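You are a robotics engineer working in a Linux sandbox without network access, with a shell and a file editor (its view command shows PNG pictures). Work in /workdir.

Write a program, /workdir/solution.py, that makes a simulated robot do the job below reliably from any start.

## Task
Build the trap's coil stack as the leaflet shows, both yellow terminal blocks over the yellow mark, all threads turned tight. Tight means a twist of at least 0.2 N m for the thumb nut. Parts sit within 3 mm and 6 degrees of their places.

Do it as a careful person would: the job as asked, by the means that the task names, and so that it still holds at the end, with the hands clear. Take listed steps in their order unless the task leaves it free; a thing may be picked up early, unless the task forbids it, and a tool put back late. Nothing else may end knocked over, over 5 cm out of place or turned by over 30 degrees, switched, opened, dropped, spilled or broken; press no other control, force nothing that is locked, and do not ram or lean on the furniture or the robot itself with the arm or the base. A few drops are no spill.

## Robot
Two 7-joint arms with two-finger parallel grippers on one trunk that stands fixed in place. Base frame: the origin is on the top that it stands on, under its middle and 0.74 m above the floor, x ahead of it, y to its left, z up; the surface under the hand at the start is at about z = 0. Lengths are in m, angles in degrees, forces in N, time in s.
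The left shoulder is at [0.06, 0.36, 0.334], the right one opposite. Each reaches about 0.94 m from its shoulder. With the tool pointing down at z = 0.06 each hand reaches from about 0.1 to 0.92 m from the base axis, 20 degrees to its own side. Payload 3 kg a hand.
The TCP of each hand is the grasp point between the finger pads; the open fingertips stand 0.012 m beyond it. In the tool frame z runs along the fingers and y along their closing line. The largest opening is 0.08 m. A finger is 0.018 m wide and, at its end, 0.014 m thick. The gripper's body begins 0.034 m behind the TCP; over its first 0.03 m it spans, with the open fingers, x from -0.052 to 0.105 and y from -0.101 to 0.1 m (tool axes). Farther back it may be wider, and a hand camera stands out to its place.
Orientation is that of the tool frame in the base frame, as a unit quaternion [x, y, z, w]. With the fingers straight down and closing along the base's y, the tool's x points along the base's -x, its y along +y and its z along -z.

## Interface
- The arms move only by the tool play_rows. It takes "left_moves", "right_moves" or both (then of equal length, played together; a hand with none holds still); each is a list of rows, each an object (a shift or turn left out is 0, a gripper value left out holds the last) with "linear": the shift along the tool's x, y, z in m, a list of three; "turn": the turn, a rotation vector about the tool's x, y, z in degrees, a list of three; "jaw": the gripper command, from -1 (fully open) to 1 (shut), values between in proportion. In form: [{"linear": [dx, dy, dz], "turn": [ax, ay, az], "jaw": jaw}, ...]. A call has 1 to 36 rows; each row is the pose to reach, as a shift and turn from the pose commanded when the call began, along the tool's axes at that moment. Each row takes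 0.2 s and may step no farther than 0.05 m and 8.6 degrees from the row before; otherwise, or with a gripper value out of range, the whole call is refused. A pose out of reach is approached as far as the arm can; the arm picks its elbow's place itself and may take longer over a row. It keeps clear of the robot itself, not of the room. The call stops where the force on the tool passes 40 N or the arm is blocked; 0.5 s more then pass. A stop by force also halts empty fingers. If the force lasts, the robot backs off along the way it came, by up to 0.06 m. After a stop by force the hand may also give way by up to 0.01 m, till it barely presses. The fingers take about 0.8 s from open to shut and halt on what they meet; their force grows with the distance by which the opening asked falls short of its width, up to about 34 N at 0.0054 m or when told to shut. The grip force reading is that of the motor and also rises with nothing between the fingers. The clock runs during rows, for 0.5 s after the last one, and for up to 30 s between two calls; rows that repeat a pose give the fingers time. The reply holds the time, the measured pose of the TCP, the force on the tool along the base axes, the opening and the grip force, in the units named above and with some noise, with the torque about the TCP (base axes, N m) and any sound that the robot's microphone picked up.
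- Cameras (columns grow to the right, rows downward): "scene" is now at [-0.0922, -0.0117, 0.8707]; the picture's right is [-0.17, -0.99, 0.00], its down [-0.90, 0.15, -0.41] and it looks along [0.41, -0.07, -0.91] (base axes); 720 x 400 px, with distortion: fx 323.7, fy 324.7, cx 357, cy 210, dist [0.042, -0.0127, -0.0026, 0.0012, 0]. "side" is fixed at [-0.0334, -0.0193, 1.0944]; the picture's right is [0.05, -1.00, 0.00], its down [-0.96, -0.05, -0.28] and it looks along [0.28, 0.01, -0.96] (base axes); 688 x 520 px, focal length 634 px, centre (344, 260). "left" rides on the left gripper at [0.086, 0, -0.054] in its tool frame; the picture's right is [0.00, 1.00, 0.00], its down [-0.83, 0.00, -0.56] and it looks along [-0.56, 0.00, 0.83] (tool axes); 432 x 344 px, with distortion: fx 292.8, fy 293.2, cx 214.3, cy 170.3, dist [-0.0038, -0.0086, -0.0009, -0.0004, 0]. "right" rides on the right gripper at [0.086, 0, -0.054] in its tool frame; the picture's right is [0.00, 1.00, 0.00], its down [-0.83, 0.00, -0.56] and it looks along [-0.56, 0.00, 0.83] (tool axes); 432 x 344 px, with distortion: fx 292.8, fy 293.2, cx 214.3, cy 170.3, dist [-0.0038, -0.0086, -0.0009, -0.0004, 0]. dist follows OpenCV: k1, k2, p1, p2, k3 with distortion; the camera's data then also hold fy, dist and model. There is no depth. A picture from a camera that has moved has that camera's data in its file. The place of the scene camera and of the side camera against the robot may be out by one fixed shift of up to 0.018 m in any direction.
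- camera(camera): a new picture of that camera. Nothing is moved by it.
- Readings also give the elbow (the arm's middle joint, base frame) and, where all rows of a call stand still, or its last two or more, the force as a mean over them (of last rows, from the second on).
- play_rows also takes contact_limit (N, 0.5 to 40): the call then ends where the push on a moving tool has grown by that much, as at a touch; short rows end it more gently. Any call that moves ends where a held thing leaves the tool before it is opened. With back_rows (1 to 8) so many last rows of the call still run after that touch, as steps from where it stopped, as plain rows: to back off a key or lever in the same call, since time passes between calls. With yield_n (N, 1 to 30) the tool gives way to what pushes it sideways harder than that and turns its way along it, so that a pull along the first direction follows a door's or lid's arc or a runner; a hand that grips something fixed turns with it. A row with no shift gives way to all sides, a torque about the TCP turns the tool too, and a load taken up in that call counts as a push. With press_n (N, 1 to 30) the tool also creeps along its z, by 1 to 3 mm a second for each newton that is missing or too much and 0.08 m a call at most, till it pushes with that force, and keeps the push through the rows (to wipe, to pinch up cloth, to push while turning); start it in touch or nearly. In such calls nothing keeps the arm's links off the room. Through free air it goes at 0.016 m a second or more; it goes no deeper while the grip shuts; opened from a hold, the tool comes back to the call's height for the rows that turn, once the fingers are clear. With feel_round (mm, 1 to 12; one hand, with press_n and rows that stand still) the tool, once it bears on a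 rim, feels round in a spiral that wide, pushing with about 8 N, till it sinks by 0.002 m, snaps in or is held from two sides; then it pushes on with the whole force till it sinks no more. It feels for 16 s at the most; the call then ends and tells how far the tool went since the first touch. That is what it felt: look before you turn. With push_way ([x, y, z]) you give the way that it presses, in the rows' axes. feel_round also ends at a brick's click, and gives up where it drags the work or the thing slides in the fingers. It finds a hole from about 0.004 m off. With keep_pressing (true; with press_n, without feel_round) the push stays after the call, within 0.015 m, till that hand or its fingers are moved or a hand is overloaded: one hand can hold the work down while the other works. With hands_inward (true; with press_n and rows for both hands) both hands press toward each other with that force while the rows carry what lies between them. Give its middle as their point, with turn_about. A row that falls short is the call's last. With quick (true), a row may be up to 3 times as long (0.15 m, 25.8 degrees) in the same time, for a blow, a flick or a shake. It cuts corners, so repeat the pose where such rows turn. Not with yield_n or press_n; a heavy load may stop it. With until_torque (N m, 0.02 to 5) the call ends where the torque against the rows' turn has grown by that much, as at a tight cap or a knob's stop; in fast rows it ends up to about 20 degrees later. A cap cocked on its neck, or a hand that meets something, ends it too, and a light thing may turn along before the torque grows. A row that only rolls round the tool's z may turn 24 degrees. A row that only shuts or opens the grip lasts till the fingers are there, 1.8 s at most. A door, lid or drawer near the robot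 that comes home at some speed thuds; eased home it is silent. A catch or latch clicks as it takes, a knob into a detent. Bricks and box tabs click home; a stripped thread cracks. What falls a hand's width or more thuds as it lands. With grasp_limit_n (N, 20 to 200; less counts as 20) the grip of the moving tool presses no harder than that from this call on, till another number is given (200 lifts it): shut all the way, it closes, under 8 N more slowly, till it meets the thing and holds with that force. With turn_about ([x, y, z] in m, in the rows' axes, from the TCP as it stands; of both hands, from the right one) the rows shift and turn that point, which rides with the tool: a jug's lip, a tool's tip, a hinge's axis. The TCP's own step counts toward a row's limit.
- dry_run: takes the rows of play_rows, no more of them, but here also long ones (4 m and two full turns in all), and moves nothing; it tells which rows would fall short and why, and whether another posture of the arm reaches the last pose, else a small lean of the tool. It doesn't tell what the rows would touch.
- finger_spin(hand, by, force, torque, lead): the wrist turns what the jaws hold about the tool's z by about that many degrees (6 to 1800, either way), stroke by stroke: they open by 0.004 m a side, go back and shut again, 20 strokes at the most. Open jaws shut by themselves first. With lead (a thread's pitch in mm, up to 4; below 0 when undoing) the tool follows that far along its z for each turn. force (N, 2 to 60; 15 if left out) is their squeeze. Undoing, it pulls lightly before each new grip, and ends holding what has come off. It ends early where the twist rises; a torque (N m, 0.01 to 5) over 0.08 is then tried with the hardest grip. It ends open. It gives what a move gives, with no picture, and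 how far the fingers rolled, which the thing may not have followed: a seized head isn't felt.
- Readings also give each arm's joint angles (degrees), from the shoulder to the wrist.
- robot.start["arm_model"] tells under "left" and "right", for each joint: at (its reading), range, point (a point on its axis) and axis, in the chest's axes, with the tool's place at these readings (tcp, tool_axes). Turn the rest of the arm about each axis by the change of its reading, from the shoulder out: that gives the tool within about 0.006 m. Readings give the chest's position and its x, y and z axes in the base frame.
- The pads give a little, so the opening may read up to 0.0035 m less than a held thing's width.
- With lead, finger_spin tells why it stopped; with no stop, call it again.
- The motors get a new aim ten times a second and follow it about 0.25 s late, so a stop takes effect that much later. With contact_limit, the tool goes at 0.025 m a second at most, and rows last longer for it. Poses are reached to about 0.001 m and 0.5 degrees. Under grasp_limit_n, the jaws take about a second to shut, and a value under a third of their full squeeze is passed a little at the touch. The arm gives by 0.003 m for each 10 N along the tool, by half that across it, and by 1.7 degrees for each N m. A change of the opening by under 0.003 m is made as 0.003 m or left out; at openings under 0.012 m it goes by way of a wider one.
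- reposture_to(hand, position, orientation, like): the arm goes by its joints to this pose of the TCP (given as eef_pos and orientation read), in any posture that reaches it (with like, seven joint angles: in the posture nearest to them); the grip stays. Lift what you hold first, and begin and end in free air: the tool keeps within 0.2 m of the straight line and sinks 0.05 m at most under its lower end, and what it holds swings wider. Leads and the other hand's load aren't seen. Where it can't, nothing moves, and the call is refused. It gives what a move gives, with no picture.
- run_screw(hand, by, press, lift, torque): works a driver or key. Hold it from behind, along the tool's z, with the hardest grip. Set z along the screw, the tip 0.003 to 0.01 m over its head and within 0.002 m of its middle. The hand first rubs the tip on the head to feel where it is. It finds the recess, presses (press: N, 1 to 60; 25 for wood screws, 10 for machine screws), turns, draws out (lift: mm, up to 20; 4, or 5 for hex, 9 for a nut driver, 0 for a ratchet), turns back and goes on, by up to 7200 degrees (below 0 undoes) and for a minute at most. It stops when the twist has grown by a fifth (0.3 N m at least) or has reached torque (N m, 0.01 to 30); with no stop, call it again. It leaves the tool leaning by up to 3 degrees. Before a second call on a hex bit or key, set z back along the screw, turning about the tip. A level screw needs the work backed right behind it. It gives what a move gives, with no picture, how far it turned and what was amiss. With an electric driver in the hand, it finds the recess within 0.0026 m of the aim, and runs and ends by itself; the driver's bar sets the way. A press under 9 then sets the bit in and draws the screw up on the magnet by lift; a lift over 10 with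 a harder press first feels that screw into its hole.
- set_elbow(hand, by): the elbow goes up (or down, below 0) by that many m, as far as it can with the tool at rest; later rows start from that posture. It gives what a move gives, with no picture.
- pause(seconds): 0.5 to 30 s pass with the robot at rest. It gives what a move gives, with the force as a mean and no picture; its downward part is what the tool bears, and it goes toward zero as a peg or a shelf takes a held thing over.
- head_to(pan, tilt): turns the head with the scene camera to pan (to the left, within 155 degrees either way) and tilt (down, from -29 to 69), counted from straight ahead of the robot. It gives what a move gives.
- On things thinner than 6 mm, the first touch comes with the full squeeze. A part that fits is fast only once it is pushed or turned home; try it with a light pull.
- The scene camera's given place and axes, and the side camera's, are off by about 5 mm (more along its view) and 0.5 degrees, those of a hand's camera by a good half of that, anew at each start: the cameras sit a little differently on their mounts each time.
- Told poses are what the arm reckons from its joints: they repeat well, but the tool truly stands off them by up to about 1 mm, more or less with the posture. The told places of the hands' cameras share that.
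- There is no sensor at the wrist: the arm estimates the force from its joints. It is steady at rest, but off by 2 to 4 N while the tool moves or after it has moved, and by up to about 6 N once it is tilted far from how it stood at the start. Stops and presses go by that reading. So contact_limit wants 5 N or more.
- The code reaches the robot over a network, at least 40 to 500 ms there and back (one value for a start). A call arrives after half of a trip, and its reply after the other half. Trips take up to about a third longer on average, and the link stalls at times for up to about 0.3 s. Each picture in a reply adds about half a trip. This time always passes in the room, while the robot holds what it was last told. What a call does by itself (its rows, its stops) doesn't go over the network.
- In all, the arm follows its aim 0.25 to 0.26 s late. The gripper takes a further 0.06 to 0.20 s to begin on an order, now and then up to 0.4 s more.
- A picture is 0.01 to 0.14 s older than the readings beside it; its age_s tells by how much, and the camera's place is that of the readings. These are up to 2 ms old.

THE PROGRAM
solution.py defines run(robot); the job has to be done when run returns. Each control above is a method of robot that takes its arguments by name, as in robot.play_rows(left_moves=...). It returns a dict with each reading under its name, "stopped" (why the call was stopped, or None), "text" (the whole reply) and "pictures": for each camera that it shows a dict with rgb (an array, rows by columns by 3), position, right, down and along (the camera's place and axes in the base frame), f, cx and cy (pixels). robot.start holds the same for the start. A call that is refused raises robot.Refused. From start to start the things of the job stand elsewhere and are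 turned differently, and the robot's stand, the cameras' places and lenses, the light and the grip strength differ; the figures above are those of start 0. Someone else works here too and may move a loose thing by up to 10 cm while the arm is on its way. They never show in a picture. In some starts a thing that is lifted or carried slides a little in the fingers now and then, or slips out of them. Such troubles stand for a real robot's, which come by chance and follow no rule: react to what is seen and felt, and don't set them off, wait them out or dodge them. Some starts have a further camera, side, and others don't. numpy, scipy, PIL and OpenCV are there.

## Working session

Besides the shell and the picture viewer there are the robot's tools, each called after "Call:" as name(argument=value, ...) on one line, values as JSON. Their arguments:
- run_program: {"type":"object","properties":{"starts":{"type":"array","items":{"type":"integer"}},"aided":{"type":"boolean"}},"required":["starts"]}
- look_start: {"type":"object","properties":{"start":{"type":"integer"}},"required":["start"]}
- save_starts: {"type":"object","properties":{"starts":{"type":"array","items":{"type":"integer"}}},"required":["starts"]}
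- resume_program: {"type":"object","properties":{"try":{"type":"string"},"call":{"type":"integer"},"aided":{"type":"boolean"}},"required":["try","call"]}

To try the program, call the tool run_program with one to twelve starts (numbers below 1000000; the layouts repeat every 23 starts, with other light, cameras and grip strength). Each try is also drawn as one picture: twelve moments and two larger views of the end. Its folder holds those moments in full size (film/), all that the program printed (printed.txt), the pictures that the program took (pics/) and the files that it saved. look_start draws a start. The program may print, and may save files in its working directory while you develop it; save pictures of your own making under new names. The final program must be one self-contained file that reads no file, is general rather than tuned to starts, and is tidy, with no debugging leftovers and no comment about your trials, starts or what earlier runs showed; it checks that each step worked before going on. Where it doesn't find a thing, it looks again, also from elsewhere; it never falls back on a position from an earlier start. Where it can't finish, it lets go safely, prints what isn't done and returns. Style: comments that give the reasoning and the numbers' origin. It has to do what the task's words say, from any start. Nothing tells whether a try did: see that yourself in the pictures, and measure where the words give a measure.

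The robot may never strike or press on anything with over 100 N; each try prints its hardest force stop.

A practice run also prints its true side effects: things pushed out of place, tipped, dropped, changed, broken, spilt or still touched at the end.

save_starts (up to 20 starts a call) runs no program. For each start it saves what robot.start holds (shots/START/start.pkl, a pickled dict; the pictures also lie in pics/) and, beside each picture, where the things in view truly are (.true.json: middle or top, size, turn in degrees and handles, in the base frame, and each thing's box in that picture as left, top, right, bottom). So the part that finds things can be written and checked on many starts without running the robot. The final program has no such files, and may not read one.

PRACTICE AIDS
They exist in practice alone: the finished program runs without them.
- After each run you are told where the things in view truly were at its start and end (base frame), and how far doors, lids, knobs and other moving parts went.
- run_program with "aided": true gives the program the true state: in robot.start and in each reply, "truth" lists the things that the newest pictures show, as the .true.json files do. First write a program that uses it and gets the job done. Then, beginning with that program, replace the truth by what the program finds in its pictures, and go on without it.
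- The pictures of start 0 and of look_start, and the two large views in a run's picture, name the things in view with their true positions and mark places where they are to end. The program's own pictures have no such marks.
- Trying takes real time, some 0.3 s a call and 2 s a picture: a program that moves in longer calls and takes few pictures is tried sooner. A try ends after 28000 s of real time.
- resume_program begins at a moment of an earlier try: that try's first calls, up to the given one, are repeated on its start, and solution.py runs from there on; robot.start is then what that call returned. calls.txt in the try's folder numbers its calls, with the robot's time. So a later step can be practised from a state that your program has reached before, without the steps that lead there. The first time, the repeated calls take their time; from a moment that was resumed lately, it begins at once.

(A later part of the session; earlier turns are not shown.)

Call:
run_program(starts=[0,1,2,3,5,6,8,9,10,11,12,13])

```text
start 0: the program ran to its end; ended at 496 s after 157 calls; force stops 0; side effects: none; picture: runs/022_start0/film.png
truly, at the start (base frame, m): red coil middle [0.19, 0.079, 0.011], turned 177.0 degrees; blue coil middle [0.46, -0.211, 0.011], turned -102.0 degrees; cell cradle middle [0.396, 0.139, 0.008], turned -87.0 degrees; glass cell middle [0.329, 0.37, 0.011], turned 140.0 degrees; clamp plate middle [0.18, -0.159, 0.01], turned -74.0 degrees; spacer sleeve middle [0.113, 0.217, 0.014], turned 60.0 degrees; spacer sleeve middle [0.184, 0.161, 0.014], turned -23.0 degrees; spacer sleeve middle [0.452, 0.248, 0.014], turned -130.0 degrees; spacer sleeve middle [0.247, 0.258, 0.014], turned -50.0 degrees; thumb nut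 middle [0.361, -0.48, 0.008], turned -22.0 degrees; thumb nut middle [0.318, -0.237, 0.008], turned 8.0 degrees; thumb nut middle [0.503, -0.369, 0.008], turned -6.0 degrees; thumb nut middle [0.372, -0.331, 0.008], turned 15.0 degrees; leaflet middle [0.661, -0.055, 0.133], turned -89.0 degrees
truly, at the end (base frame, m): red coil middle [0.35, -0.049, 0.025], turned -90.0 degrees; blue coil middle [0.461, -0.211, 0.011], turned -103.0 degrees; cell cradle middle [0.351, -0.05, 0.044], turned -90.0 degrees; glass cell middle [0.351, -0.053, 0.058], turned -90.0 degrees; clamp plate middle [0.18, -0.159, 0.01], turned -74.0 degrees; spacer sleeve middle [0.113, 0.217, 0.014], turned 60.0 degrees; spacer sleeve middle [0.184, 0.161, 0.014], turned -23.0 degrees; spacer sleeve middle [0.452, 0.248, 0.014], turned -130.0 degrees; spacer sleeve middle [0.247, 0.258, 0.014], turned -50.0 degrees; thumb nut middle [0.361, -0.48, 0.008], turned -22.0 degrees; thumb nut middle [0.318, -0.237, 0.008], turned 8.0 degrees; thumb nut middle [0.503, -0.369, 0.008], turned -6.0 degrees; thumb nut middle [0.372, -0.331, 0.008], turned 15.0 degrees
FORCED DROP of glass cell step 2 at base [ 65. -19. 137.]
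Trying again: forced slip.
Trying again: the glass cell is not where it was.
Trying again: neither arm can reach the glass cell.
Trying again: the glass cell needs another grip.
Trying again: the glass cell is not where it was.
Trying again: the glass cell is not where it was.
Trying again: neither arm can reach the glass cell.
Trying again: the glass cell needs another grip.
Trying again: the glass cell is not where it was.
Trying again: neither arm can reach the glass cell.
Trying again: the glass cell needs another grip.
Trying again: the glass cell is not where it was.
Trying again: the glass cell is not where it was.
Trying again: neither arm can reach the glass cell.
Trying again: the glass cell does not show in its place.
Giving up: the glass cell could not be put on.
Not put on: glass cell, spacer sleeve, spacer sleeve, spacer sleeve, spacer sleeve, blue coil, clamp plate, thumb nut, thumb nut, thumb nut, thumb nut.
end t=496 real=1233

start 1: the program ran to its end; ended at 491 s after 183 calls; force stops 0; side effects: none; picture: runs/022_start1/film.png
truly, at the start (base frame, m): red coil middle [0.378, 0.259, 0.011], turned -27.0 degrees; blue coil middle [0.502, -0.258, 0.011], turned 85.0 degrees; cell cradle middle [0.151, 0.054, 0.008], turned -107.0 degrees; glass cell middle [0.49, 0.412, 0.011], turned -120.0 degrees; clamp plate middle [0.17, -0.167, 0.01], turned 20.0 degrees; spacer sleeve middle [0.507, 0.17, 0.014], turned -79.0 degrees; spacer sleeve middle [0.275, 0.322, 0.014], turned 120.0 degrees; spacer sleeve middle [0.298, 0.389, 0.014], turned -172.0 degrees; spacer sleeve middle [0.359, 0.486, 0.014], turned -129.0 degrees; thumb nut middle [0.299, -0.074, 0.008], turned 156.0 degrees; thumb nut middle [0.342, -0.307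, 0.008], turned 14.0 degrees; thumb nut middle [0.172, -0.343, 0.008], turned 174.0 degrees; thumb nut middle [0.384, -0.378, 0.008], turned -140.0 degrees; leaflet middle [0.644, 0.046, 0.133], turned -94.0 degrees; ruler middle [0.7, 0.5, 0.002], turned -86.0 degrees
truly, at the end (base frame, m): red coil middle [0.35, 0.05, 0.025], turned -90.0 degrees; blue coil middle [0.502, -0.258, 0.011], turned 85.0 degrees; cell cradle middle [0.351, 0.05, 0.044], turned -90.0 degrees; glass cell middle [0.357, -0.159, 0.011], turned 60.0 degrees; clamp plate middle [0.17, -0.167, 0.01], turned 20.0 degrees; spacer sleeve middle [0.507, 0.17, 0.014], turned -79.0 degrees; spacer sleeve middle [0.275, 0.322, 0.014], turned 120.0 degrees; spacer sleeve middle [0.298, 0.389, 0.014], turned -172.0 degrees; spacer sleeve middle [0.359, 0.486, 0.014], turned -129.0 degrees; thumb nut middle [0.299, -0.074, 0.008], turned 156.0 degrees; thumb nut middle [0.342, -0.307, 0.008], turned 14.0 degrees; thumb nut middle [0.172, -0.343, 0.008], turned 174.0 degrees; thumb nut middle [0.384, -0.378, 0.008], turned -140.0 degrees
FORCED DROP of red coil step 0 at base [ 66.  88. 132.]
Trying again: forced slip.
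FORCED DROP of cell cradle step 1 at base [ 83. -84. 147.]
Trying again: forced slip.
Trying again: the cell cradle is not where it was.
Trying again: the cell cradle slipped out of the fingers.
FORCED DROP of glass cell step 2 at base [ 18.  66. 138.]
Trying again: forced slip.
Trying again: neither arm can reach the glass cell.
Trying again: neither arm can reach the glass cell.
Trying again: neither arm can reach the glass cell.
Trying again: neither arm can reach the glass cell.
Trying again: neither arm can reach the glass cell.
Trying again: neither arm can reach the glass cell.
Trying again: neither arm can reach the glass cell.
Trying again: neither arm can reach the glass cell.
Trying again: the glass cell is not where it was.
Trying again: neither arm can reach the glass cell.
Trying again: the glass cell is not where it was.
Trying again: neither arm can reach the glass cell.
Trying again: the glass cell is not where it was.
Trying again: the glass cell is not where it was.
Giving up: the glass cell could not be put on.
Not put on: glass cell, spacer sleeve, spacer sleeve, spacer sleeve, spacer sleeve, blue coil, clamp plate, thumb nut, thumb nut, thumb nut, thumb nut.
end t=491 real=1254

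start 2: the program ran to its end; ended at 1507 s after 451 calls; force stops 0; side effects: none; picture: runs/022_start2/film.png
truly, at the start (base frame, m): red coil middle [0.149, 0.107, 0.011], turned 170.0 degrees; blue coil middle [0.459, -0.137, 0.011], turned -17.0 degrees; cell cradle middle [0.397, 0.385, 0.008], turned -78.0 degrees; glass cell middle [0.466, 0.556, 0.011], turned -150.0 degrees; clamp plate middle [0.289, -0.078, 0.01], turned -84.0 degrees; spacer sleeve middle [0.243, 0.45, 0.014], turned 143.0 degrees; spacer sleeve middle [0.287, 0.284, 0.014], turned -151.0 degrees; spacer sleeve middle [0.547, 0.56, 0.014], turned 125.0 degrees; thumb nut middle [0.404, -0.249, 0.008], turned 171.0 degrees; thumb nut middle [0.155, -0.06, 0.008], turned 131.0 degrees; thumb nut middle [0.212, -0.196, 0.008], turned 166.0 degrees; thumb nut middle [0.269, 0.025, 0.008], turned 136.0 degrees; leaflet middle [0.664, 0.149, 0.133], turned -90.0 degrees
truly, at the end (base frame, m): red coil middle [0.35, 0.15, 0.025], turned -90.0 degrees; blue coil middle [0.35, 0.151, 0.08], turned -90.0 degrees; cell cradle middle [0.349, 0.151, 0.044], turned 90.0 degrees; glass cell middle [0.35, 0.151, 0.052], turned -89.0 degrees; clamp plate middle [0.351, 0.151, 0.1], turned -90.0 degrees; spacer sleeve middle [0.314, 0.197, 0.055], turned -140.0 degrees; spacer sleeve middle [0.386, 0.103, 0.055], turned 164.0 degrees; spacer sleeve middle [0.386, 0.197, 0.055], turned 52.0 degrees; thumb nut middle [0.386, 0.103, 0.103], turned -105.0 degrees; thumb nut middle [0.314, 0.103, 0.103], turned -149.0 degrees; thumb nut middle [0.386, 0.197, 0.103], turned 120.0 degrees; thumb nut middle [0.314, 0.197, 0.103], turned 170.0 degrees
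Trying again: the cell cradle slipped out of the fingers.
Trying again: the cell cradle is not where it was.
Trying again: the cell cradle is not where it was.
Trying again: the cell cradle is not where it was.
FORCED DROP of glass cell step 2 at base [ 67. -23. 129.]
Trying again: forced slip.
Trying again: the glass cell is not where it was.
Trying again: the glass cell is not where it was.
Trying again: neither arm can reach the glass cell.
Looking from elsewhere: no way was found for the left arm.
FORCED DROP of clamp plate step 8 at base [ 20. 132. 130.]
Trying again: forced slip.
The stack is built and its four nuts are tight.
end t=1507 real=2741

start 3: the program ran to its end; ended at 1013 s after 552 calls; force stops 1, the hardest at 40 N; side effects: none; picture: runs/022_start3/film.png
truly, at the start (base frame, m): red coil middle [0.22, 0.214, 0.011], turned 135.0 degrees; blue coil middle [0.373, -0.353, 0.011], turned -23.0 degrees; cell cradle middle [0.43, 0.123, 0.008], turned 98.0 degrees; glass cell middle [0.068, 0.222, 0.011], turned 153.0 degrees; clamp plate middle [0.209, -0.295, 0.01], turned 72.0 degrees; spacer sleeve middle [0.341, 0.275, 0.014], turned 153.0 degrees; spacer sleeve middle [0.288, 0.077, 0.014], turned -115.0 degrees; spacer sleeve middle [0.147, -0.07, 0.014], turned 102.0 degrees; spacer sleeve middle [0.213, 0.078, 0.014], turned -124.0 degrees; thumb nut middle [0.493, -0.406, 0.008], turned 37.0 degrees; thumb nut middle [0.202, -0.511, 0.008], turned 61.0 degrees; thumb nut middle [0.266, -0.457, 0.008], turned -122.0 degrees; thumb nut middle [0.432, -0.233, 0.008], turned 157.0 degrees; leaflet middle [0.61, -0.107, 0.133], turned -88.0 degrees; ruler middle [0.65, 0.35, 0.002], turned -86.0 degrees
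truly, at the end (base frame, m): red coil middle [0.3, -0.1, 0.025], turned -90.0 degrees; blue coil middle [0.373, -0.353, 0.011], turned -23.0 degrees; cell cradle middle [0.3, -0.101, 0.044], turned 90.0 degrees; glass cell middle [0.301, -0.101, 0.052], turned 90.0 degrees; clamp plate middle [0.209, -0.295, 0.01], turned 72.0 degrees; spacer sleeve middle [0.336, -0.053, 0.055], turned -178.0 degrees; spacer sleeve middle [0.336, -0.147, 0.055], turned -53.0 degrees; spacer sleeve middle [0.441, 0.0, 0.007], turned 150.0 degrees; spacer sleeve middle [0.272, 0.124, 0.014], turned -126.0 degrees; thumb nut middle [0.493, -0.406, 0.008], turned 37.0 degrees; thumb nut middle [0.202, -0.511, 0.008], turned 61.0 degrees; thumb nut middle [0.266, -0.457, 0.008], turned -122.0 degrees; thumb nut middle [0.421, -0.278, 0.008], turned 119.0 degrees
FORCED DROP of red coil step 0 at base [ 59.  87. 133.]
Trying again: forced slip.
FORCED DROP of cell cradle step 1 at base [ 82. -70. 144.]
Trying again: forced slip.
Trying again: the glass cell is not where it was.
FORCED DROP of glass cell step 2 at base [  4. -78. 148.]
Trying again: forced slip.
Trying again: the glass cell is not where it was.
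Trying again: the jaws shut to 0 mm, which is not a spacer sleeve.
Trying again: the jaws shut to 0 mm, which is not a spacer sleeve.
Giving up: the spacer sleeve could not be put on.
Not put on: spacer sleeve, spacer sleeve, blue coil, clamp plate, thumb nut, thumb nut, thumb nut, thumb nut.
end t=1012 real=1567

start 5: the program ran to its end; ended at 1388 s after 416 calls; force stops 0; side effects: none; picture: runs/022_start5/film.png
truly, at the start (base frame, m): red coil middle [0.137, 0.026, 0.011], turned 108.0 degrees; blue coil middle [0.538, -0.402, 0.011], turned -103.0 degrees; cell cradle middle [0.465, 0.184, 0.008], turned -178.0 degrees; glass cell middle [0.235, 0.217, 0.011], turned 160.0 degrees; clamp plate middle [0.438, -0.234, 0.01], turned 120.0 degrees; spacer sleeve middle [0.334, 0.215, 0.014], turned 97.0 degrees; spacer sleeve middle [0.32, 0.303, 0.014], turned 124.0 degrees; spacer sleeve middle [0.164, 0.297, 0.014], turned -178.0 degrees; spacer sleeve middle [0.553, 0.357, 0.014], turned 55.0 degrees; thumb nut middle [0.127, -0.127, 0.008], turned 95.0 degrees; thumb nut middle [0.223, -0.092, 0.008], turned -128.0 degrees; thumb nut middle [0.24, -0.502, 0.008], turned 4.0 degrees; thumb nut middle [0.328, -0.37, 0.008], turned -134.0 degrees; leaflet middle [0.658, -0.004, 0.133], turned -88.0 degrees; ruler middle [0.7, 0.4, 0.002], turned -86.0 degrees
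truly, at the end (base frame, m): red coil middle [0.35, -0.05, 0.025], turned -90.0 degrees; blue coil middle [0.349, -0.05, 0.08], turned -90.0 degrees; cell cradle middle [0.35, -0.049, 0.044], turned 90.0 degrees; glass cell middle [0.351, -0.05, 0.052], turned -90.0 degrees; clamp plate middle [0.35, -0.05, 0.1], turned 90.0 degrees; spacer sleeve middle [0.386, -0.097, 0.055], turned 52.0 degrees; spacer sleeve middle [0.386, -0.003, 0.055], turned 94.0 degrees; spacer sleeve middle [0.314, -0.097, 0.055], turned 1.0 degrees; spacer sleeve middle [0.314, -0.003, 0.055], turned 26.0 degrees; thumb nut middle [0.386, -0.097, 0.103], turned 120.0 degrees; thumb nut middle [0.314, -0.003, 0.103], turned -179.0 degrees; thumb nut middle [0.314, -0.097, 0.103], turned -124.0 degrees; thumb nut middle [0.386, -0.003, 0.103], turned -171.0 degrees
truly, parts that move: stapler arm turns from 0 (shut) to 9 (open) degrees: -0 at the start, -0 to -0 on the way, -0 at the end
Trying again: the red coil slipped out of the fingers.
Trying again: the red coil slipped out of the fingers.
FORCED DROP of glass cell step 2 at base [-69.  29. 140.]
Trying again: forced slip.
Trying again: the jaws shut to 0 mm, which is not a glass cell.
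Trying again: the spacer sleeve needs another grip.
Trying again: the spacer sleeve needs another grip.
Trying again: the spacer sleeve needs another grip.
FORCED DROP of blue coil step 7 at base [-16. 129. 136.]
Trying again: forced slip.
Trying again: the thumb nut is not where it was.
The stack is built and its four nuts are tight.
end t=1388 real=2469

start 6: the program ran to its end; ended at 1320 s after 371 calls; force stops 0; side effects: wj red coil was dropped, not set down; wj blue coil was dropped, not set down; wj cradle was dropped, not set down; wj glass cell was dropped, not set down; picture: runs/022_start6/film.png
truly, at the start (base frame, m): red coil middle [0.216, 0.258, 0.011], turned -101.0 degrees; blue coil middle [0.46, -0.216, 0.011], turned -56.0 degrees; cell cradle middle [0.357, 0.352, 0.008], turned -98.0 degrees; glass cell middle [0.535, 0.418, 0.011], turned 158.0 degrees; clamp plate middle [0.12, -0.143, 0.01], turned -26.0 degrees; spacer sleeve middle [0.327, 0.189, 0.014], turned -159.0 degrees; spacer sleeve middle [0.219, 0.439, 0.014], turned 151.0 degrees; spacer sleeve middle [0.214, 0.393, 0.014], turned 73.0 degrees; spacer sleeve middle [0.301, 0.448, 0.014], turned 141.0 degrees; thumb nut middle [0.344, -0.249, 0.008], turned 166.0 degrees; thumb nut middle [0.286, -0.156, 0.008], turned -90.0 degrees; thumb nut middle [0.16, -0.028, 0.008], turned 47.0 degrees; thumb nut middle [0.208, -0.36, 0.008], turned 95.0 degrees; leaflet middle [0.597, 0.109, 0.133], turned -91.0 degrees
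truly, at the end (base frame, m): red coil middle [0.35, 0.05, 0.025], turned -90.0 degrees; blue coil middle [0.349, 0.051, 0.08], turned -90.0 degrees; cell cradle middle [0.351, 0.049, 0.044], turned -90.0 degrees; glass cell middle [0.351, 0.05, 0.052], turned -90.0 degrees; clamp plate middle [0.35, 0.05, 0.1], turned 90.0 degrees; spacer sleeve middle [0.313, 0.003, 0.055], turned 154.0 degrees; spacer sleeve middle [0.386, 0.097, 0.055], turned 179.0 degrees; spacer sleeve middle [0.314, 0.098, 0.055], turned 103.0 degrees; spacer sleeve middle [0.386, 0.003, 0.055], turned 111.0 degrees; thumb nut middle [0.386, 0.003, 0.103], turned 37.0 degrees; thumb nut middle [0.314, 0.097, 0.103], turned -46.0 degrees; thumb nut middle [0.386, 0.097, 0.103], turned 72.0 degrees; thumb nut middle [0.314, 0.003, 0.103], turned 102.0 degrees
FORCED DROP of red coil step 0 at base [-48. -98. 137.]
Trying again: forced slip.
FORCED DROP of cell cradle step 1 at base [-130.  -24.  139.]
Trying again: forced slip.
FORCED DROP of glass cell step 2 at base [ 38. -55. 139.]
Trying again: forced slip.
FORCED DROP of blue coil step 7 at base [122.  45. 145.]
Trying again: forced slip.
FORCED DROP of clamp plate step 8 at base [ 82.  77. 138.]
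Trying again: forced slip.
The stack is built and its four nuts are tight.
end t=1320 real=2219

start 8: the program ran to its end; ended at 1558 s after 451 calls; force stops 0; side effects: none; picture: runs/022_start8/film.png
truly, at the start (base frame, m): red coil middle [0.184, -0.227, 0.011], turned -60.0 degrees; blue coil middle [0.391, -0.459, 0.011], turned 22.0 degrees; cell cradle middle [0.154, -0.017, 0.008], turned -179.0 degrees; glass cell middle [0.214, 0.309, 0.011], turned -25.0 degrees; clamp plate middle [0.204, -0.457, 0.01], turned 131.0 degrees; spacer sleeve middle [0.289, 0.299, 0.014], turned -10.0 degrees; spacer sleeve middle [0.454, -0.047, 0.014], turned -125.0 degrees; spacer sleeve middle [0.367, -0.007, 0.014], turned 107.0 degrees; spacer sleeve middle [0.278, -0.032, 0.014], turned 57.0 degrees; thumb nut middle [0.506, -0.417, 0.008], turned -109.0 degrees; thumb nut middle [0.179, -0.613, 0.008], turned 111.0 degrees; thumb nut middle [0.27, -0.625, 0.008], turned -61.0 degrees; thumb nut middle [0.323, -0.313, 0.008], turned 164.0 degrees; leaflet middle [0.646, -0.116, 0.133], turned -94.0 degrees
truly, at the end (base frame, m): red coil middle [0.35, -0.15, 0.025], turned -90.0 degrees; blue coil middle [0.351, -0.15, 0.08], turned -90.0 degrees; cell cradle middle [0.35, -0.15, 0.044], turned -89.0 degrees; glass cell middle [0.35, -0.15, 0.052], turned -90.0 degrees; clamp plate middle [0.35, -0.15, 0.1], turned -90.0 degrees; spacer sleeve middle [0.386, -0.197, 0.055], turned -24.0 degrees; spacer sleeve middle [0.314, -0.197, 0.055], turned 173.0 degrees; spacer sleeve middle [0.386, -0.104, 0.055], turned 78.0 degrees; spacer sleeve middle [0.314, -0.103, 0.055], turned 35.0 degrees; thumb nut middle [0.386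, -0.197, 0.103], turned -147.0 degrees; thumb nut middle [0.386, -0.103, 0.103], turned -154.0 degrees; thumb nut middle [0.314, -0.103, 0.103], turned 123.0 degrees; thumb nut middle [0.314, -0.197, 0.103], turned 41.0 degrees
truly, parts that move: stapler arm turns from 0 (shut) to 9 (open) degrees: -0 at the start, -0 to -0 on the way, -0 at the end
Trying again: the jaws shut to 0 mm, which is not a spacer sleeve.
FORCED DROP of spacer sleeve step 6 at base [  49. -105.  146.]
Trying again: forced slip.
Trying again: neither arm can reach the spacer sleeve.
Trying again: the spacer sleeve is not where it was.
Trying again: the spacer sleeve is not where it was.
FORCED DROP of blue coil step 7 at base [-112.  -40.  142.]
Trying again: forced slip.
FORCED DROP of clamp plate step 8 at base [-21. 129. 142.]
Trying again: forced slip.
FORCED DROP of thumb nut step 10 at base [ 22. -71. 142.]
Trying again: forced slip.
Looking from elsewhere: no way was found for the left arm.
Looking from elsewhere: no way was found for the right arm.
Trying again: neither arm can reach the thumb nut.
Trying again: neither arm can reach the thumb nut.
The stack is built and its four nuts are tight.
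end t=1557 real=2654

start 9: the program ran to its end; ended at 638 s after 172 calls; force stops 0; side effects: none; picture: runs/022_start9/film.png
truly, at the start (base frame, m): red coil middle [0.132, 0.184, 0.011], turned -135.0 degrees; blue coil middle [0.439, -0.205, 0.011], turned 120.0 degrees; cell cradle middle [0.305, 0.669, 0.008], turned 123.0 degrees; glass cell middle [0.342, 0.431, 0.011], turned -149.0 degrees; clamp plate middle [0.335, -0.056, 0.01], turned 176.0 degrees; spacer sleeve middle [0.501, 0.473, 0.014], turned -147.0 degrees; spacer sleeve middle [0.412, 0.449, 0.014], turned -35.0 degrees; spacer sleeve middle [0.151, 0.563, 0.014], turned 48.0 degrees; spacer sleeve middle [0.467, 0.408, 0.014], turned -42.0 degrees; thumb nut middle [0.437, -0.057, 0.008], turned 115.0 degrees; thumb nut middle [0.224, 0.017, 0.008], turned 176.0 degrees; thumb nut middle [0.475, 0.067, 0.008], turned -2.0 degrees; thumb nut middle [0.311, -0.154, 0.008], turned 141.0 degrees; leaflet middle [0.654, 0.166, 0.133], turned -91.0 degrees; ruler middle [0.7, 0.6, 0.002], turned -86.0 degrees
truly, at the end (base frame, m): red coil middle [0.436, -0.031, 0.021], turned 170.0 degrees; blue coil middle [0.439, -0.205, 0.011], turned 120.0 degrees; cell cradle middle [0.305, 0.669, 0.008], turned 123.0 degrees; glass cell middle [0.342, 0.431, 0.011], turned -149.0 degrees; clamp plate middle [0.335, -0.056, 0.01], turned 176.0 degrees; spacer sleeve middle [0.501, 0.473, 0.014], turned -147.0 degrees; spacer sleeve middle [0.412, 0.449, 0.014], turned -35.0 degrees; spacer sleeve middle [0.151, 0.563, 0.014], turned 48.0 degrees; spacer sleeve middle [0.467, 0.408, 0.014], turned -42.0 degrees; thumb nut middle [0.437, -0.057, 0.008], turned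 117.0 degrees; thumb nut middle [0.224, 0.017, 0.008], turned 176.0 degrees; thumb nut middle [0.475, 0.067, 0.008], turned -2.0 degrees; thumb nut middle [0.311, -0.154, 0.008], turned 141.0 degrees
FORCED DROP of red coil step 0 at base [102.  25. 146.]
Trying again: forced slip.
Looking from elsewhere: no way was found for the right arm.
Giving up: the red coil could not be found.
Not put on: red coil, cell cradle, glass cell, spacer sleeve, spacer sleeve, spacer sleeve, spacer sleeve, blue coil, clamp plate, thumb nut, thumb nut, thumb nut, thumb nut.
end t=638 real=1346

start 10: the program ran to its end; ended at 332 s after 122 calls; force stops 0; side effects: none; picture: runs/022_start10/film.png
truly, at the start (base frame, m): red coil middle [0.251, 0.322, 0.011], turned 125.0 degrees; blue coil middle [0.187, 0.099, 0.011], turned -73.0 degrees; cell cradle middle [0.415, 0.417, 0.008], turned -16.0 degrees; glass cell middle [0.358, 0.544, 0.011], turned -179.0 degrees; clamp plate middle [0.057, -0.192, 0.01], turned -166.0 degrees; spacer sleeve middle [0.44, 0.662, 0.014], turned 129.0 degrees; spacer sleeve middle [0.255, 0.5, 0.014], turned 118.0 degrees; spacer sleeve middle [0.458, 0.323, 0.014], turned -150.0 degrees; spacer sleeve middle [0.425, 0.542, 0.014], turned -151.0 degrees; thumb nut middle [0.41, 0.021, 0.008], turned 10.0 degrees; thumb nut middle [0.385, -0.098, 0.008], turned -12.0 degrees; thumb nut middle [0.418, -0.178, 0.008], turned -139.0 degrees; thumb nut middle [0.549, -0.193, 0.008], turned 132.0 degrees; leaflet middle [0.624, 0.183, 0.133], turned -87.0 degrees
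truly, at the end (base frame, m): red coil middle [0.349, 0.15, 0.025], turned -90.0 degrees; blue coil middle [0.187, 0.099, 0.011], turned -73.0 degrees; cell cradle middle [0.476, 0.141, 0.008], turned -90.0 degrees; glass cell middle [0.358, 0.544, 0.011], turned -179.0 degrees; clamp plate middle [0.057, -0.192, 0.01], turned -166.0 degrees; spacer sleeve middle [0.44, 0.662, 0.014], turned 129.0 degrees; spacer sleeve middle [0.255, 0.5, 0.014], turned 118.0 degrees; spacer sleeve middle [0.458, 0.323, 0.014], turned -150.0 degrees; spacer sleeve middle [0.425, 0.542, 0.014], turned -151.0 degrees; thumb nut middle [0.41, 0.021, 0.008], turned 10.0 degrees; thumb nut middle [0.385, -0.098, 0.008], turned -12.0 degrees; thumb nut middle [0.418, -0.178, 0.008], turned -139.0 degrees; thumb nut middle [0.549, -0.193, 0.008], turned 132.0 degrees
FORCED DROP of red coil step 0 at base [ 49. -97. 143.]
Trying again: forced slip.
Trying again: the fingers met something over the red coil.
Trying again: the red coil is not where it was.
FORCED DROP of cell cradle step 1 at base [ 10. 124. 132.]
Trying again: forced slip.
Trying again: neither arm can reach the cell cradle.
Trying again: neither arm can reach the cell cradle.
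Trying again: neither arm can reach the cell cradle.
Trying again: neither arm can reach the cell cradle.
Trying again: neither arm can reach the cell cradle.
Trying again: neither arm can reach the cell cradle.
Trying again: neither arm can reach the cell cradle.
Trying again: neither arm can reach the cell cradle.
Trying again: neither arm can reach the cell cradle.
Trying again: neither arm can reach the cell cradle.
Trying again: neither arm can reach the cell cradle.
Trying again: neither arm can reach the cell cradle.
Trying again: neither arm can reach the cell cradle.
Trying again: neither arm can reach the cell cradle.
Giving up: the cell cradle could not be put on.
Not put on: cell cradle, glass cell, spacer sleeve, spacer sleeve, spacer sleeve, spacer sleeve, blue coil, clamp plate, thumb nut, thumb nut, thumb nut, thumb nut.
end t=332 real=916

start 11: the program ran to its end; ended at 582 s after 208 calls; force stops 0; side effects: none; picture: runs/022_start11/film.png
truly, at the start (base frame, m): red coil middle [0.075, 0.186, 0.011], turned 141.0 degrees; blue coil middle [0.342, -0.374, 0.011], turned -41.0 degrees; cell cradle middle [0.409, 0.226, 0.008], turned -57.0 degrees; glass cell middle [0.287, 0.38, 0.011], turned -144.0 degrees; clamp plate middle [0.162, 0.023, 0.01], turned 2.0 degrees; spacer sleeve middle [0.457, 0.006, 0.014], turned -43.0 degrees; spacer sleeve middle [0.301, 0.128, 0.014], turned 58.0 degrees; spacer sleeve middle [0.32, 0.083, 0.014], turned 87.0 degrees; spacer sleeve middle [0.256, 0.105, 0.014], turned -148.0 degrees; thumb nut middle [0.178, -0.134, 0.008], turned -33.0 degrees; thumb nut middle [0.218, -0.528, 0.008], turned 38.0 degrees; thumb nut middle [0.167, -0.369, 0.008], turned 101.0 degrees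; thumb nut middle [0.327, -0.208, 0.008], turned 152.0 degrees; leaflet middle [0.624, -0.022, 0.133], turned -94.0 degrees; ruler middle [0.7, 0.4, 0.002], turned -86.0 degrees
truly, at the end (base frame, m): red coil middle [0.351, -0.05, 0.025], turned -90.0 degrees; blue coil middle [0.342, -0.374, 0.011], turned -41.0 degrees; cell cradle middle [0.35, -0.05, 0.044], turned 90.0 degrees; glass cell middle [0.29, -0.089, 0.025], turned -90.0 degrees; clamp plate middle [0.162, 0.023, 0.01], turned 2.0 degrees; spacer sleeve middle [0.457, 0.006, 0.014], turned -43.0 degrees; spacer sleeve middle [0.298, 0.136, 0.014], turned 64.0 degrees; spacer sleeve middle [0.317, 0.14, 0.014], turned 41.0 degrees; spacer sleeve middle [0.24, 0.137, 0.014], turned -129.0 degrees; thumb nut middle [0.178, -0.134, 0.008], turned -33.0 degrees; thumb nut middle [0.218, -0.528, 0.008], turned 38.0 degrees; thumb nut middle [0.167, -0.369, 0.008], turned 101.0 degrees; thumb nut middle [0.327, -0.207, 0.008], turned 154.0 degrees
FORCED DROP of red coil step 0 at base [-98. -63. 130.]
Trying again: forced slip.
Trying again: the red coil slipped out of the fingers.
Trying again: the jaws shut to 0 mm, which is not a cell cradle.
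FORCED DROP of cell cradle step 1 at base [111. -38. 142.]
Trying again: forced slip.
FORCED DROP of glass cell step 2 at base [ 44. -63. 138.]
Trying again: forced slip.
Trying again: neither arm can reach the glass cell.
Trying again: neither arm can reach the glass cell.
Trying again: the glass cell is not where it was.
Trying again: neither arm can reach the glass cell.
Trying again: neither arm can reach the glass cell.
Trying again: neither arm can reach the glass cell.
Trying again: neither arm can reach the glass cell.
Trying again: the glass cell is not where it was.
Trying again: the glass cell needs another grip.
Trying again: the glass cell is not where it was.
Trying again: neither arm can reach the glass cell.
Trying again: the glass cell is not where it was.
Trying again: the glass cell is not where it was.
Trying again: neither arm can reach the glass cell.
Giving up: the glass cell could not be put on.
Not put on: glass cell, spacer sleeve, spacer sleeve, spacer sleeve, spacer sleeve, blue coil, clamp plate, thumb nut, thumb nut, thumb nut, thumb nut.
end t=582 real=1355

start 12: the program ran to its end; ended at 1620 s after 395 calls; force stops 0; side effects: wj glass cell was dropped, not set down; wj cradle was dropped, not set down; wj blue coil was dropped, not set down; picture: runs/022_start12/film.png
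truly, at the start (base frame, m): red coil middle [0.468, 0.365, 0.011], turned -57.0 degrees; blue coil middle [0.21, -0.167, 0.011], turned -106.0 degrees; cell cradle middle [0.652, 0.249, 0.008], turned 65.0 degrees; glass cell middle [0.55, 0.649, 0.011], turned 65.0 degrees; clamp plate middle [-0.107, -0.097, 0.01], turned 121.0 degrees; spacer sleeve middle [0.504, 0.128, 0.014], turned -57.0 degrees; spacer sleeve middle [0.51, 0.522, 0.014], turned -20.0 degrees; spacer sleeve middle [0.591, 0.401, 0.014], turned 24.0 degrees; spacer sleeve middle [0.69, 0.395, 0.014], turned -77.0 degrees; thumb nut middle [0.42, 0.035, 0.008], turned -76.0 degrees; thumb nut middle [0.128, -0.102, 0.008], turned -93.0 degrees; thumb nut middle [0.008, 0.163, 0.008], turned 44.0 degrees; thumb nut middle [0.179, 0.232, 0.008], turned -93.0 degrees; leaflet middle [0.493, -0.156, 0.133], turned -136.0 degrees
truly, at the end (base frame, m): red coil middle [0.353, 0.142, 0.025], turned -135.0 degrees; blue coil middle [0.354, 0.142, 0.08], turned -135.0 degrees; cell cradle middle [0.353, 0.14, 0.044], turned -135.0 degrees; glass cell middle [0.353, 0.141, 0.052], turned -135.0 degrees; clamp plate middle [0.353, 0.142, 0.1], turned 45.0 degrees; spacer sleeve middle [0.362, 0.2, 0.055], turned -22.0 degrees; spacer sleeve middle [0.345, 0.083, 0.055], turned -97.0 degrees; spacer sleeve middle [0.295, 0.134, 0.055], turned -155.0 degrees; spacer sleeve middle [0.413, 0.149, 0.055], turned -140.0 degrees; thumb nut middle [0.346, 0.083, 0.103], turned -128.0 degrees; thumb nut middle [0.412, 0.149, 0.103], turned -107.0 degrees; thumb nut middle [0.295, 0.134, 0.103], turned 75.0 degrees; thumb nut middle [0.361, 0.2, 0.103], turned -137.0 degrees
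FORCED DROP of cell cradle step 1 at base [-131.   -3.  142.]
Trying again: forced slip.
FORCED DROP of glass cell step 2 at base [-75.  25. 144.]
Trying again: forced slip.
Trying again: the glass cell is not where it was.
Trying again: neither arm can reach the glass cell.
Trying again: neither arm can reach the glass cell.
Trying again: neither arm can reach the glass cell.
Trying again: neither arm can reach the glass cell.
Trying again: the glass cell is not where it was.
Trying again: the glass cell is not where it was.
Trying again: neither arm can reach the glass cell.
Trying again: the glass cell is not where it was.
Trying again: the glass cell is not where it was.
FORCED DROP of spacer sleeve step 5 at base [-75.  21. 145.]
Trying again: forced slip.
Trying again: neither arm can reach the spacer sleeve.
FORCED DROP of blue coil step 7 at base [-118.  -41.  128.]
Trying again: forced slip.
The stack is built and its four nuts are tight.
end t=1620 real=3096

start 13: the program ran to its end; ended at 849 s after 331 calls; force stops 0; side effects: none; picture: runs/022_start13/film.png
truly, at the start (base frame, m): red coil middle [0.099, 0.164, 0.011], turned 24.0 degrees; blue coil middle [0.477, -0.362, 0.011], turned -175.0 degrees; cell cradle middle [0.35, 0.193, 0.008], turned -99.0 degrees; glass cell middle [0.343, 0.362, 0.011], turned 53.0 degrees; clamp plate middle [0.133, -0.146, 0.01], turned 166.0 degrees; spacer sleeve middle [0.177, 0.48, 0.014], turned -56.0 degrees; spacer sleeve middle [0.23, 0.076, 0.014], turned 45.0 degrees; spacer sleeve middle [0.243, 0.006, 0.014], turned 13.0 degrees; spacer sleeve middle [0.514, 0.313, 0.014], turned 63.0 degrees; thumb nut middle [0.266, -0.263, 0.008], turned -142.0 degrees; thumb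 nut middle [0.337, -0.213, 0.008], turned -65.0 degrees; thumb nut middle [0.213, -0.333, 0.008], turned -68.0 degrees; thumb nut middle [0.346, -0.338, 0.008], turned -162.0 degrees; leaflet middle [0.58, -0.052, 0.133], turned -98.0 degrees; ruler middle [0.7, 0.4, 0.002], turned -86.0 degrees; tape measure middle [0.69, -0.58, 0.033], turned -70.0 degrees
truly, at the end (base frame, m): red coil middle [0.349, -0.05, 0.025], turned -90.0 degrees; blue coil middle [0.497, -0.055, 0.011], turned -86.0 degrees; cell cradle middle [0.351, -0.049, 0.044], turned -90.0 degrees; glass cell middle [0.351, -0.05, 0.052], turned 89.0 degrees; clamp plate middle [0.133, -0.146, 0.01], turned 166.0 degrees; spacer sleeve middle [0.313, -0.097, 0.055], turned 167.0 degrees; spacer sleeve middle [0.386, -0.097, 0.055], turned 38.0 degrees; spacer sleeve middle [0.315, -0.003, 0.055], turned -17.0 degrees; spacer sleeve middle [0.386, -0.003, 0.055], turned 6.0 degrees; thumb nut middle [0.266, -0.263, 0.008], turned -142.0 degrees; thumb nut middle [0.337, -0.213, 0.008], turned -65.0 degrees; thumb nut middle [0.213, -0.333, 0.008], turned -68.0 degrees; thumb nut middle [0.346, -0.338, 0.008], turned -162.0 degrees
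FORCED DROP of red coil step 0 at base [-89.  80. 146.]
Trying again: forced slip.
FORCED DROP of spacer sleeve step 5 at base [ -51. -106.  136.]
Trying again: forced slip.
FORCED DROP of blue coil step 7 at base [ 11. 122. 136.]
Trying again: forced slip.
Giving up: the blue coil could not be found.
Not put on: blue coil, clamp plate, thumb nut, thumb nut, thumb nut, thumb nut.
end t=849 real=1468
```

```bash
cd /workdir/runs; grep -n -E "PRINT|note|choose_pick|grasp_limit" 022_start3/log.txt | cut -c1-230 | sed -n '18,90p'
```

```text
98:[ 169.7|   352]   note (5.1s) blue 374.5,-354.2,-23 m0.75; clamp 208.6,-295.1,72 m0.57; cradle(s22 z1) 205.2,-147.5,79 m0.53; nut 415.7,-274.8,-0 m0.68
101:[ 181.2|   366] #72 play_r r {'grasp_limit_n': 200} p=[ 200.4 -143.9   38.3] F=[-0.7, 1.5, 1.8] gap=30.6/37.8   
104:[ 182.7|   369]   choose_pick (0.3s) left cell cradle at [440. 400.] tilt 0  cost 2.39
112:[ 196.8|   394]   choose_pick (0.2s) left cell cradle at [440. 400.] tilt 0  cost 2.39
117:[ 205.3|   407]   note (2.1s) cradle 447.2,400.8,90 m0.67
120:[ 213.8|   416] #86 play_r l {'grasp_limit_n': 200} p=[447.  400.8  18.5] F=[0.8, 0.2, -0.8] gap=31.0/38.0   
137:[ 233.8|   459]   choose_pick (1.1s) right glass cell at [ 66.35 217.89] tilt 55  cost 9.43
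144:[ 245.9|   473]   note (2.6s) 
145:[ 245.9|   473] PRINT Trying again: the glass cell is not where it was.
153:[ 260.5|   493]   note (4.2s) cell 73.8,221.3,153 m0.64; sleeve 213.3,79.3,-0 m0.56
154:[ 260.5|   496]   choose_pick (1.2s) left glass cell at [ 73.78 221.34] tilt 55  cost 9.43
160:[ 267.0|   509]   note (5.3s) cell 73.6,220.8,154 m0.42
164:[ 275.5|   517] #115 play_r l {'grasp_limit_n': 20} p=[ 79.2 217.3  16.9] F=[1.0, -0.4, -1.6] gap=22.0/18.7   
167:[ 277.1|   521]   choose_pick (0.5s) left glass cell at [480. 240.] tilt 0  cost 1.69
176:[ 290.7|   547]   choose_pick (1.2s) left glass cell at [480. 240.] tilt 0  cost 1.66
181:[ 294.6|   556]   note (3.4s) cell 478.5,237.1,60 m0.75
184:[ 302.7|   562] #129 play_r l {'grasp_limit_n': 20} p=[478.5 237.2  24.8] F=[0.4, -0.5, 0.5] gap=21.6/17.8   
192:[ 312.1|   576] PRINT FORCED DROP of glass cell step 2 at base [  4. -78. 148.]
193:[ 312.1|   576] PRINT Trying again: forced slip.
196:[ 314.2|   595]   note (14.7s) clamp 208.1,-293.0,72 m0.54; cell(s28 z19) 235.3,-128.8,90 m0.28; cell 154.8,-95.8,66 m0.67; nut 491.2,-403.4,0 m0.58; sleeve 109.4,-58.3,0 m0.27
197:[ 314.2|   596]   choose_pick (0.2s) left glass cell at [ 235.72 -123.62] tilt 15 SPARE cost 3.09
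201:[ 327.5|   629]   note (19.0s) cell 155.7,-96.2,66 m0.55; cell(s11 z2) 297.8,-175.2,-1 m0.37; sleeve(s90 z-0) 105.6,-63.6,5 m0.26
202:[ 327.5|   629] PRINT Trying again: the glass cell is not where it was.
206:[ 339.1|   678]   note (36.4s) clamp 209.1,-293.7,72 m0.65; cell 155.6,-95.9,66 m0.48; sleeve 114.3,-60.2,0 m0.26; cell(s25 z0) 360.7,-136.4,84 m0.24
207:[ 339.1|   680]   choose_pick (1.6s) left glass cell at [155.65 -95.92] tilt 0  cost 2.28
211:[ 354.3|   710]   note (18.5s) cell 155.1,-96.9,65 m0.66
214:[ 367.2|   719] #148 play_r l {'grasp_limit_n': 20} p=[155.3 -97.4  24.9] F=[-0.1, 0.0, 0.7] gap=21.6/17.2   
233:[ 383.3|   762]   choose_pick (16.3s) left spacer sleeve at [286.23  74.64] tilt 0  cost 1.65
239:[ 394.4|   774]   note (3.1s) sleeve 287.1,77.2,-0 m0.58; sleeve 212.1,79.3,-0 m0.41
242:[ 401.8|   780] #167 play_r l {'grasp_limit_n': 200} p=[287.2  77.7  30.4] F=[1.1, 1.4, 0.1] gap=14.0/38.1   
259:[ 418.8|   825]   choose_pick (13.9s) right spacer sleeve at [337.11 270.31] tilt 0  cost 1.71
266:[ 433.0|   838]   note (1.3s) sleeve 340.6,275.2,-0 m0.65
269:[ 440.2|   845] #186 play_r r {'grasp_limit_n': 200} p=[340.8 274.9  30.9] F=[2.2, 0.0, 1.6] gap=14.8/38.0   
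284:[ 455.7|   878]   choose_pick (11.1s) right spacer sleeve at [212.14  79.34] tilt 0  cost 1.11
287:[ 460.2|   884]   note (2.7s) sleeve 211.5,78.6,-0 m0.48
290:[ 467.4|   890] #200 play_r r {'grasp_limit_n': 200} p=[211.4  78.7  30.7] F=[0.8, 0.7, 0.4] gap=0.0/29.8   
291:[ 467.4|   890] PRINT Trying again: the jaws shut to 0 mm, which is not a spacer sleeve.
294:[ 470.3|   896]   choose_pick (3.9s) left spacer sleeve at [114.34 -60.25] tilt 0  cost 3.30
300:[ 480.1|   908]   note (2.7s) sleeve 111.6,-62.7,-0 m0.23
303:[ 487.6|   913] #210 play_r l {'grasp_limit_n': 200} p=[111.7 -63.   30.4] F=[-1.4, 0.9, -0.1] gap=0.0/28.6   
304:[ 487.6|   913] PRINT Trying again: the jaws shut to 0 mm, which is not a spacer sleeve.
309:[ 494.1|   924]   note (2.0s) sleeve(s90 z0) 108.6,-62.8,2 m0.71
310:[ 494.1|   924]   choose_pick (0.3s) left spacer sleeve at [ 94.81 -63.41] tilt 15 SPARE cost 1.99
314:[ 498.4|   929]   note (0.8s) sleeve(s90 z0) 109.1,-63.5,3 m0.72
317:[ 505.8|   936] #220 play_r l {'grasp_limit_n': 200} p=[109.2 -64.5  19.4] F=[0.3, 1.5, 0.3] gap=27.7/38.0   
326:[ 519.6|   962]   choose_pick (0.1s) left spacer sleeve at [428.05 -86.9 ] tilt 0 SPARE cost 1.73
329:[ 521.0|   965]   note (0.7s) sleeve(s90 z0) 442.2,-81.4,30 m0.68
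332:[ 528.0|   971] #232 play_r l {'grasp_limit_n': 200} p=[442.  -81.1  17.7] F=[-0.6, 0.3, 0.6] gap=27.7/38.6   
349:[ 553.3|  1007]   choose_pick (0.1s) left spacer sleeve at [440.  -13.8] tilt 0 SPARE cost 0.38
352:[ 554.9|  1011]   note (1.3s) sleeve(s90 z0) 442.0,0.7,90 m0.74
355:[ 561.7|  1016] #252 play_r l {'grasp_limit_n': 200} p=[442.7   1.   17.7] F=[-0.7, 0.9, -0.3] gap=27.7/37.9   
362:[ 572.8|  1036]   choose_pick (0.2s) left spacer sleeve at [433.1  -11.95] tilt 0 SPARE cost 0.33
365:[ 574.2|  1040]   note (2.0s) sleeve(s90 z0) 439.3,1.6,60 m0.59
368:[ 581.5|  1046] #263 play_r l {'grasp_limit_n': 200} p=[439.8   1.9  17.6] F=[0.8, 0.6, 1.1] gap=27.7/38.6   
375:[ 592.1|  1062]   choose_pick (0.1s) left spacer sleeve at [433.1  -11.95] tilt 0 SPARE cost 0.33
378:[ 593.4|  1065]   note (0.6s) sleeve(s90 z0) 440.5,0.6,59 m0.57
381:[ 601.1|  1071] #274 play_r l {'grasp_limit_n': 200} p=[441.    0.4  18.2] F=[-0.4, -0.2, -0.3] gap=27.7/37.4   
388:[ 611.5|  1090]   choose_pick (0.3s) left spacer sleeve at [433.1  -11.95] tilt 0 SPARE cost 0.33
391:[ 613.0|  1093]   note (1.0s) sleeve(s90 z0) 440.4,0.8,60 m0.57
394:[ 620.0|  1099] #285 play_r l {'grasp_limit_n': 200} p=[440.8   0.7  17.9] F=[0.4, 1.8, -0.6] gap=27.7/38.1   
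401:[ 630.2|  1113]   choose_pick (0.0s) left spacer sleeve at [433.1  -11.95] tilt 0 SPARE cost 0.33
404:[ 631.5|  1116]   note (0.8s) sleeve(s90 z0) 440.6,0.1,60 m0.56
407:[ 638.9|  1121] #296 play_r l {'grasp_limit_n': 200} p=[440.9   0.2  17.6] F=[-1.4, 0.8, 0.6] gap=27.7/37.7   
414:[ 649.5|  1136]   choose_pick (0.1s) left spacer sleeve at [433.1  -11.95] tilt 0 SPARE cost 0.33
417:[ 650.9|  1139]   note (0.5s) sleeve(s90 z0) 440.1,0.9,60 m0.56
420:[ 657.9|  1146] #307 play_r l {'grasp_limit_n': 200} p=[440.4   1.4  18. ] F=[-1.2, 1.0, -0.2] gap=27.7/37.4   
427:[ 668.0|  1163]   choose_pick (0.1s) left spacer sleeve at [433.1  -11.95] tilt 0 SPARE cost 0.33
430:[ 669.3|  1165]   note (0.4s) sleeve(s90 z0) 440.9,0.8,60 m0.56
433:[ 676.8|  1172] #318 play_r l {'grasp_limit_n': 200} p=[440.8   0.5  17.6] F=[-1.4, 1.4, 0.5] gap=27.7/37.9   
440:[ 687.0|  1189]   choose_pick (0.1s) left spacer sleeve at [433.1  -11.95] tilt 0 SPARE cost 0.33
443:[ 688.2|  1191]   note (0.7s) sleeve(s90 z0) 440.0,0.8,60 m0.59
446:[ 695.2|  1197] #329 play_r l {'grasp_limit_n': 200} p=[440.    0.7  17.5] F=[-0.8, 0.3, 0.6] gap=27.7/37.6   
453:[ 705.8|  1217]   choose_pick (0.0s) left spacer sleeve at [433.1  -11.95] tilt 0 SPARE cost 0.33
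```

```bash
cd /workdir/runs; for s in 1 0 11; do echo == $s; sed -n '/FORCED DROP of glass/,$p' 022_start$s/log.txt | grep -E "PRINT|note|choose_pick|grasp_limit|camera|sits" | sed -E 's/^\[[^]]*\]//; s/(nut|sleeve|clamp|blue) [-0-9.,]+ m[0-9.]+;? ?//g' | cut -c1-170 | head -32; done
```

```text
== 1
 PRINT FORCED DROP of glass cell step 2 at base [ 18.  66. 138.]
 PRINT Trying again: forced slip.
 #118 camera left
   note (12.7s) cell(s10 z6) 416.7,32.5,90 m0.48; cell(s8 z17) 413.8,110.2,90 m0.39; 
 PRINT Trying again: neither arm can reach the glass cell.
 #120 camera left
   note (14.2s) cell(s5 z14) 416.3,36.1,90 m0.51; cell(s8 z12) 413.1,109.8,90 m0.32; 
 PRINT Trying again: neither arm can reach the glass cell.
 #122 camera left
   note (39.5s) cell(s6 z12) 416.0,35.2,90 m0.47; cell(s18 z8) 413.8,96.0,89 m0.34; 
 PRINT Trying again: neither arm can reach the glass cell.
 #124 camera left
   note (26.5s) cell(s2 z11) 416.2,32.0,90 m0.50; cell(s15 z3) 414.2,93.6,90 m0.33; 
 PRINT Trying again: neither arm can reach the glass cell.
 #126 camera left
   note (36.5s) cell(s5 z13) 416.2,35.9,90 m0.45; cell(s8 z18) 413.7,110.4,90 m0.37; 
 PRINT Trying again: neither arm can reach the glass cell.
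 #128 camera left
   note (34.1s) cell(s7 z11) 415.8,34.6,90 m0.50; cell(s39 z7) 413.5,110.1,89 m0.31; 
 PRINT Trying again: neither arm can reach the glass cell.
 #130 camera left
   note (43.9s) cell(s6 z12) 416.0,33.6,90 m0.47; cell(s18 z6) 414.0,88.7,90 m0.25; 
 PRINT Trying again: neither arm can reach the glass cell.
 #132 camera left
   note (35.4s) cell(s11 z3) 415.1,30.8,90 m0.48; cell(s13 z5) 413.2,93.7,89 m0.28; 
 PRINT Trying again: neither arm can reach the glass cell.
 #134 camera left
   note (36.1s) cell(s2 z14) 416.5,32.3,89 m0.44; cell(s6 z-1) 315.9,127.3,1 m0.23
   choose_pick (0.3s) left glass cell at [416.88  32.48] tilt 15 SPARE cost 2.53
 #137 camera left
   note (26.1s) cell(s4 z6) 419.2,31.7,89 m0.50; cell(s30 z40) 360.1,-5.8,-0 m0.23
 #140 play_r l {'grasp_limit_n': 20} p=[420.   31.5  28. ] F=[-1.1, 1.5, 3.4] gap=69.8/18.0   
== 0
 PRINT FORCED DROP of glass cell step 2 at base [ 65. -19. 137.]
 PRINT Trying again: forced slip.
 #60 camera right
   note (7.3s) cell(s18 z5) 290.0,-0.5,92 m0.40; cell(s24 z8) 289.3,-101.1,94 m0.33; cell 393.9,-175.9,176 m0.45
   choose_pick (1.5s) left glass cell at [ 287.12 -104.99] tilt -27 SPARE cost 6.57
 #64 camera left
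   note (13.5s) cell(s5 z-1) 394.7,-176.3,177 m0.38
 PRINT Trying again: the glass cell is not where it was.
 #67 camera left
   note (7.0s) 
 PRINT Trying again: neither arm can reach the glass cell.
 #69 camera left
   note (9.2s) cell 387.4,-177.5,172 m0.40
   choose_pick (0.4s) left glass cell at [ 387.44 -177.45] tilt 30  cost 3.71
 #72 camera left
   note (18.9s) cell(s12 z15) 356.7,-130.3,0 m0.31; cell 390.6,-175.3,177 m0.48
 PRINT Trying again: the glass cell needs another grip.
 #75 camera left
   note (28.4s) cell(s11 z8) 334.0,-123.4,1 m0.42; cell(s4 z-3) 391.3,-177.1,177 m0.38
   choose_pick (0.6s) left glass cell at [ 334.79 -125.43] tilt 15 SPARE cost 3.18
 #78 camera left
   note (6.9s) cell 389.7,-177.4,174 m0.36
 PRINT Trying again: the glass cell is not where it was.
 #81 camera left
   note (38.7s) cell(s20 z18) 287.1,-80.8,91 m0.34; cell 389.2,-176.8,173 m0.31
   choose_pick (0.4s) left glass cell at [287.29 -77.08] tilt 15 SPARE cost 3.56
 #83 camera left
   note (25.0s) cell(s10 z6) 345.1,-124.1,-1 m0.32
 PRINT Trying again: the glass cell is not where it was.
 #86 camera left
   note (31.6s) cell 396.4,-178.4,174 m0.47
 PRINT Trying again: neither arm can reach the glass cell.
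== 11
 PRINT FORCED DROP of glass cell step 2 at base [ 44. -63. 138.]
 PRINT Trying again: forced slip.
 #142 camera right
   note (35.9s) cell(s7 z5) 289.8,-88.9,90 m0.49; 
 PRINT Trying again: neither arm can reach the glass cell.
 #144 camera right
   note (28.9s) cell(s0 z13) 289.3,-89.6,90 m0.57; cell(s10 z4) 310.1,-127.4,-0 m0.31; 
 PRINT Trying again: neither arm can reach the glass cell.
 #146 camera right
   note (36.9s) cell(s7 z12) 288.1,-89.3,90 m0.58; 
   choose_pick (3.4s) left glass cell at [286.7  -89.25] tilt 30 SPARE cost 4.93
 #151 camera left
   note (35.0s) cell(s2 z5) 319.1,-124.9,2 m0.29; 
 PRINT Trying again: the glass cell is not where it was.
 #154 camera left
   note (36.5s) cell(s5 z15) 291.2,-88.9,92 m0.36; 
 PRINT Trying again: neither arm can reach the glass cell.
 #156 camera left
   note (29.3s) cell(s6 z13) 291.1,-89.4,90 m0.32; 
 PRINT Trying again: neither arm can reach the glass cell.
 #158 camera left
   note (8.7s) cell(s12 z4) 290.3,-89.5,93 m0.30; 
 PRINT Trying again: neither arm can reach the glass cell.
 #160 camera left
   note (29.3s) cell(s6 z15) 291.3,-88.8,91 m0.32; 
 PRINT Trying again: neither arm can reach the glass cell.
 #162 camera left
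   note (27.6s) cell(s23 z19) 297.9,-76.7,96 m0.25; 
   choose_pick (1.4s) right glass cell at [301.06 -79.57] tilt 0  cost 4.15
 #166 camera right
   note (12.1s) cell(s8 z15) 369.6,-128.6,-0 m0.35; 
 PRINT Trying again: the glass cell is not where it was.
```

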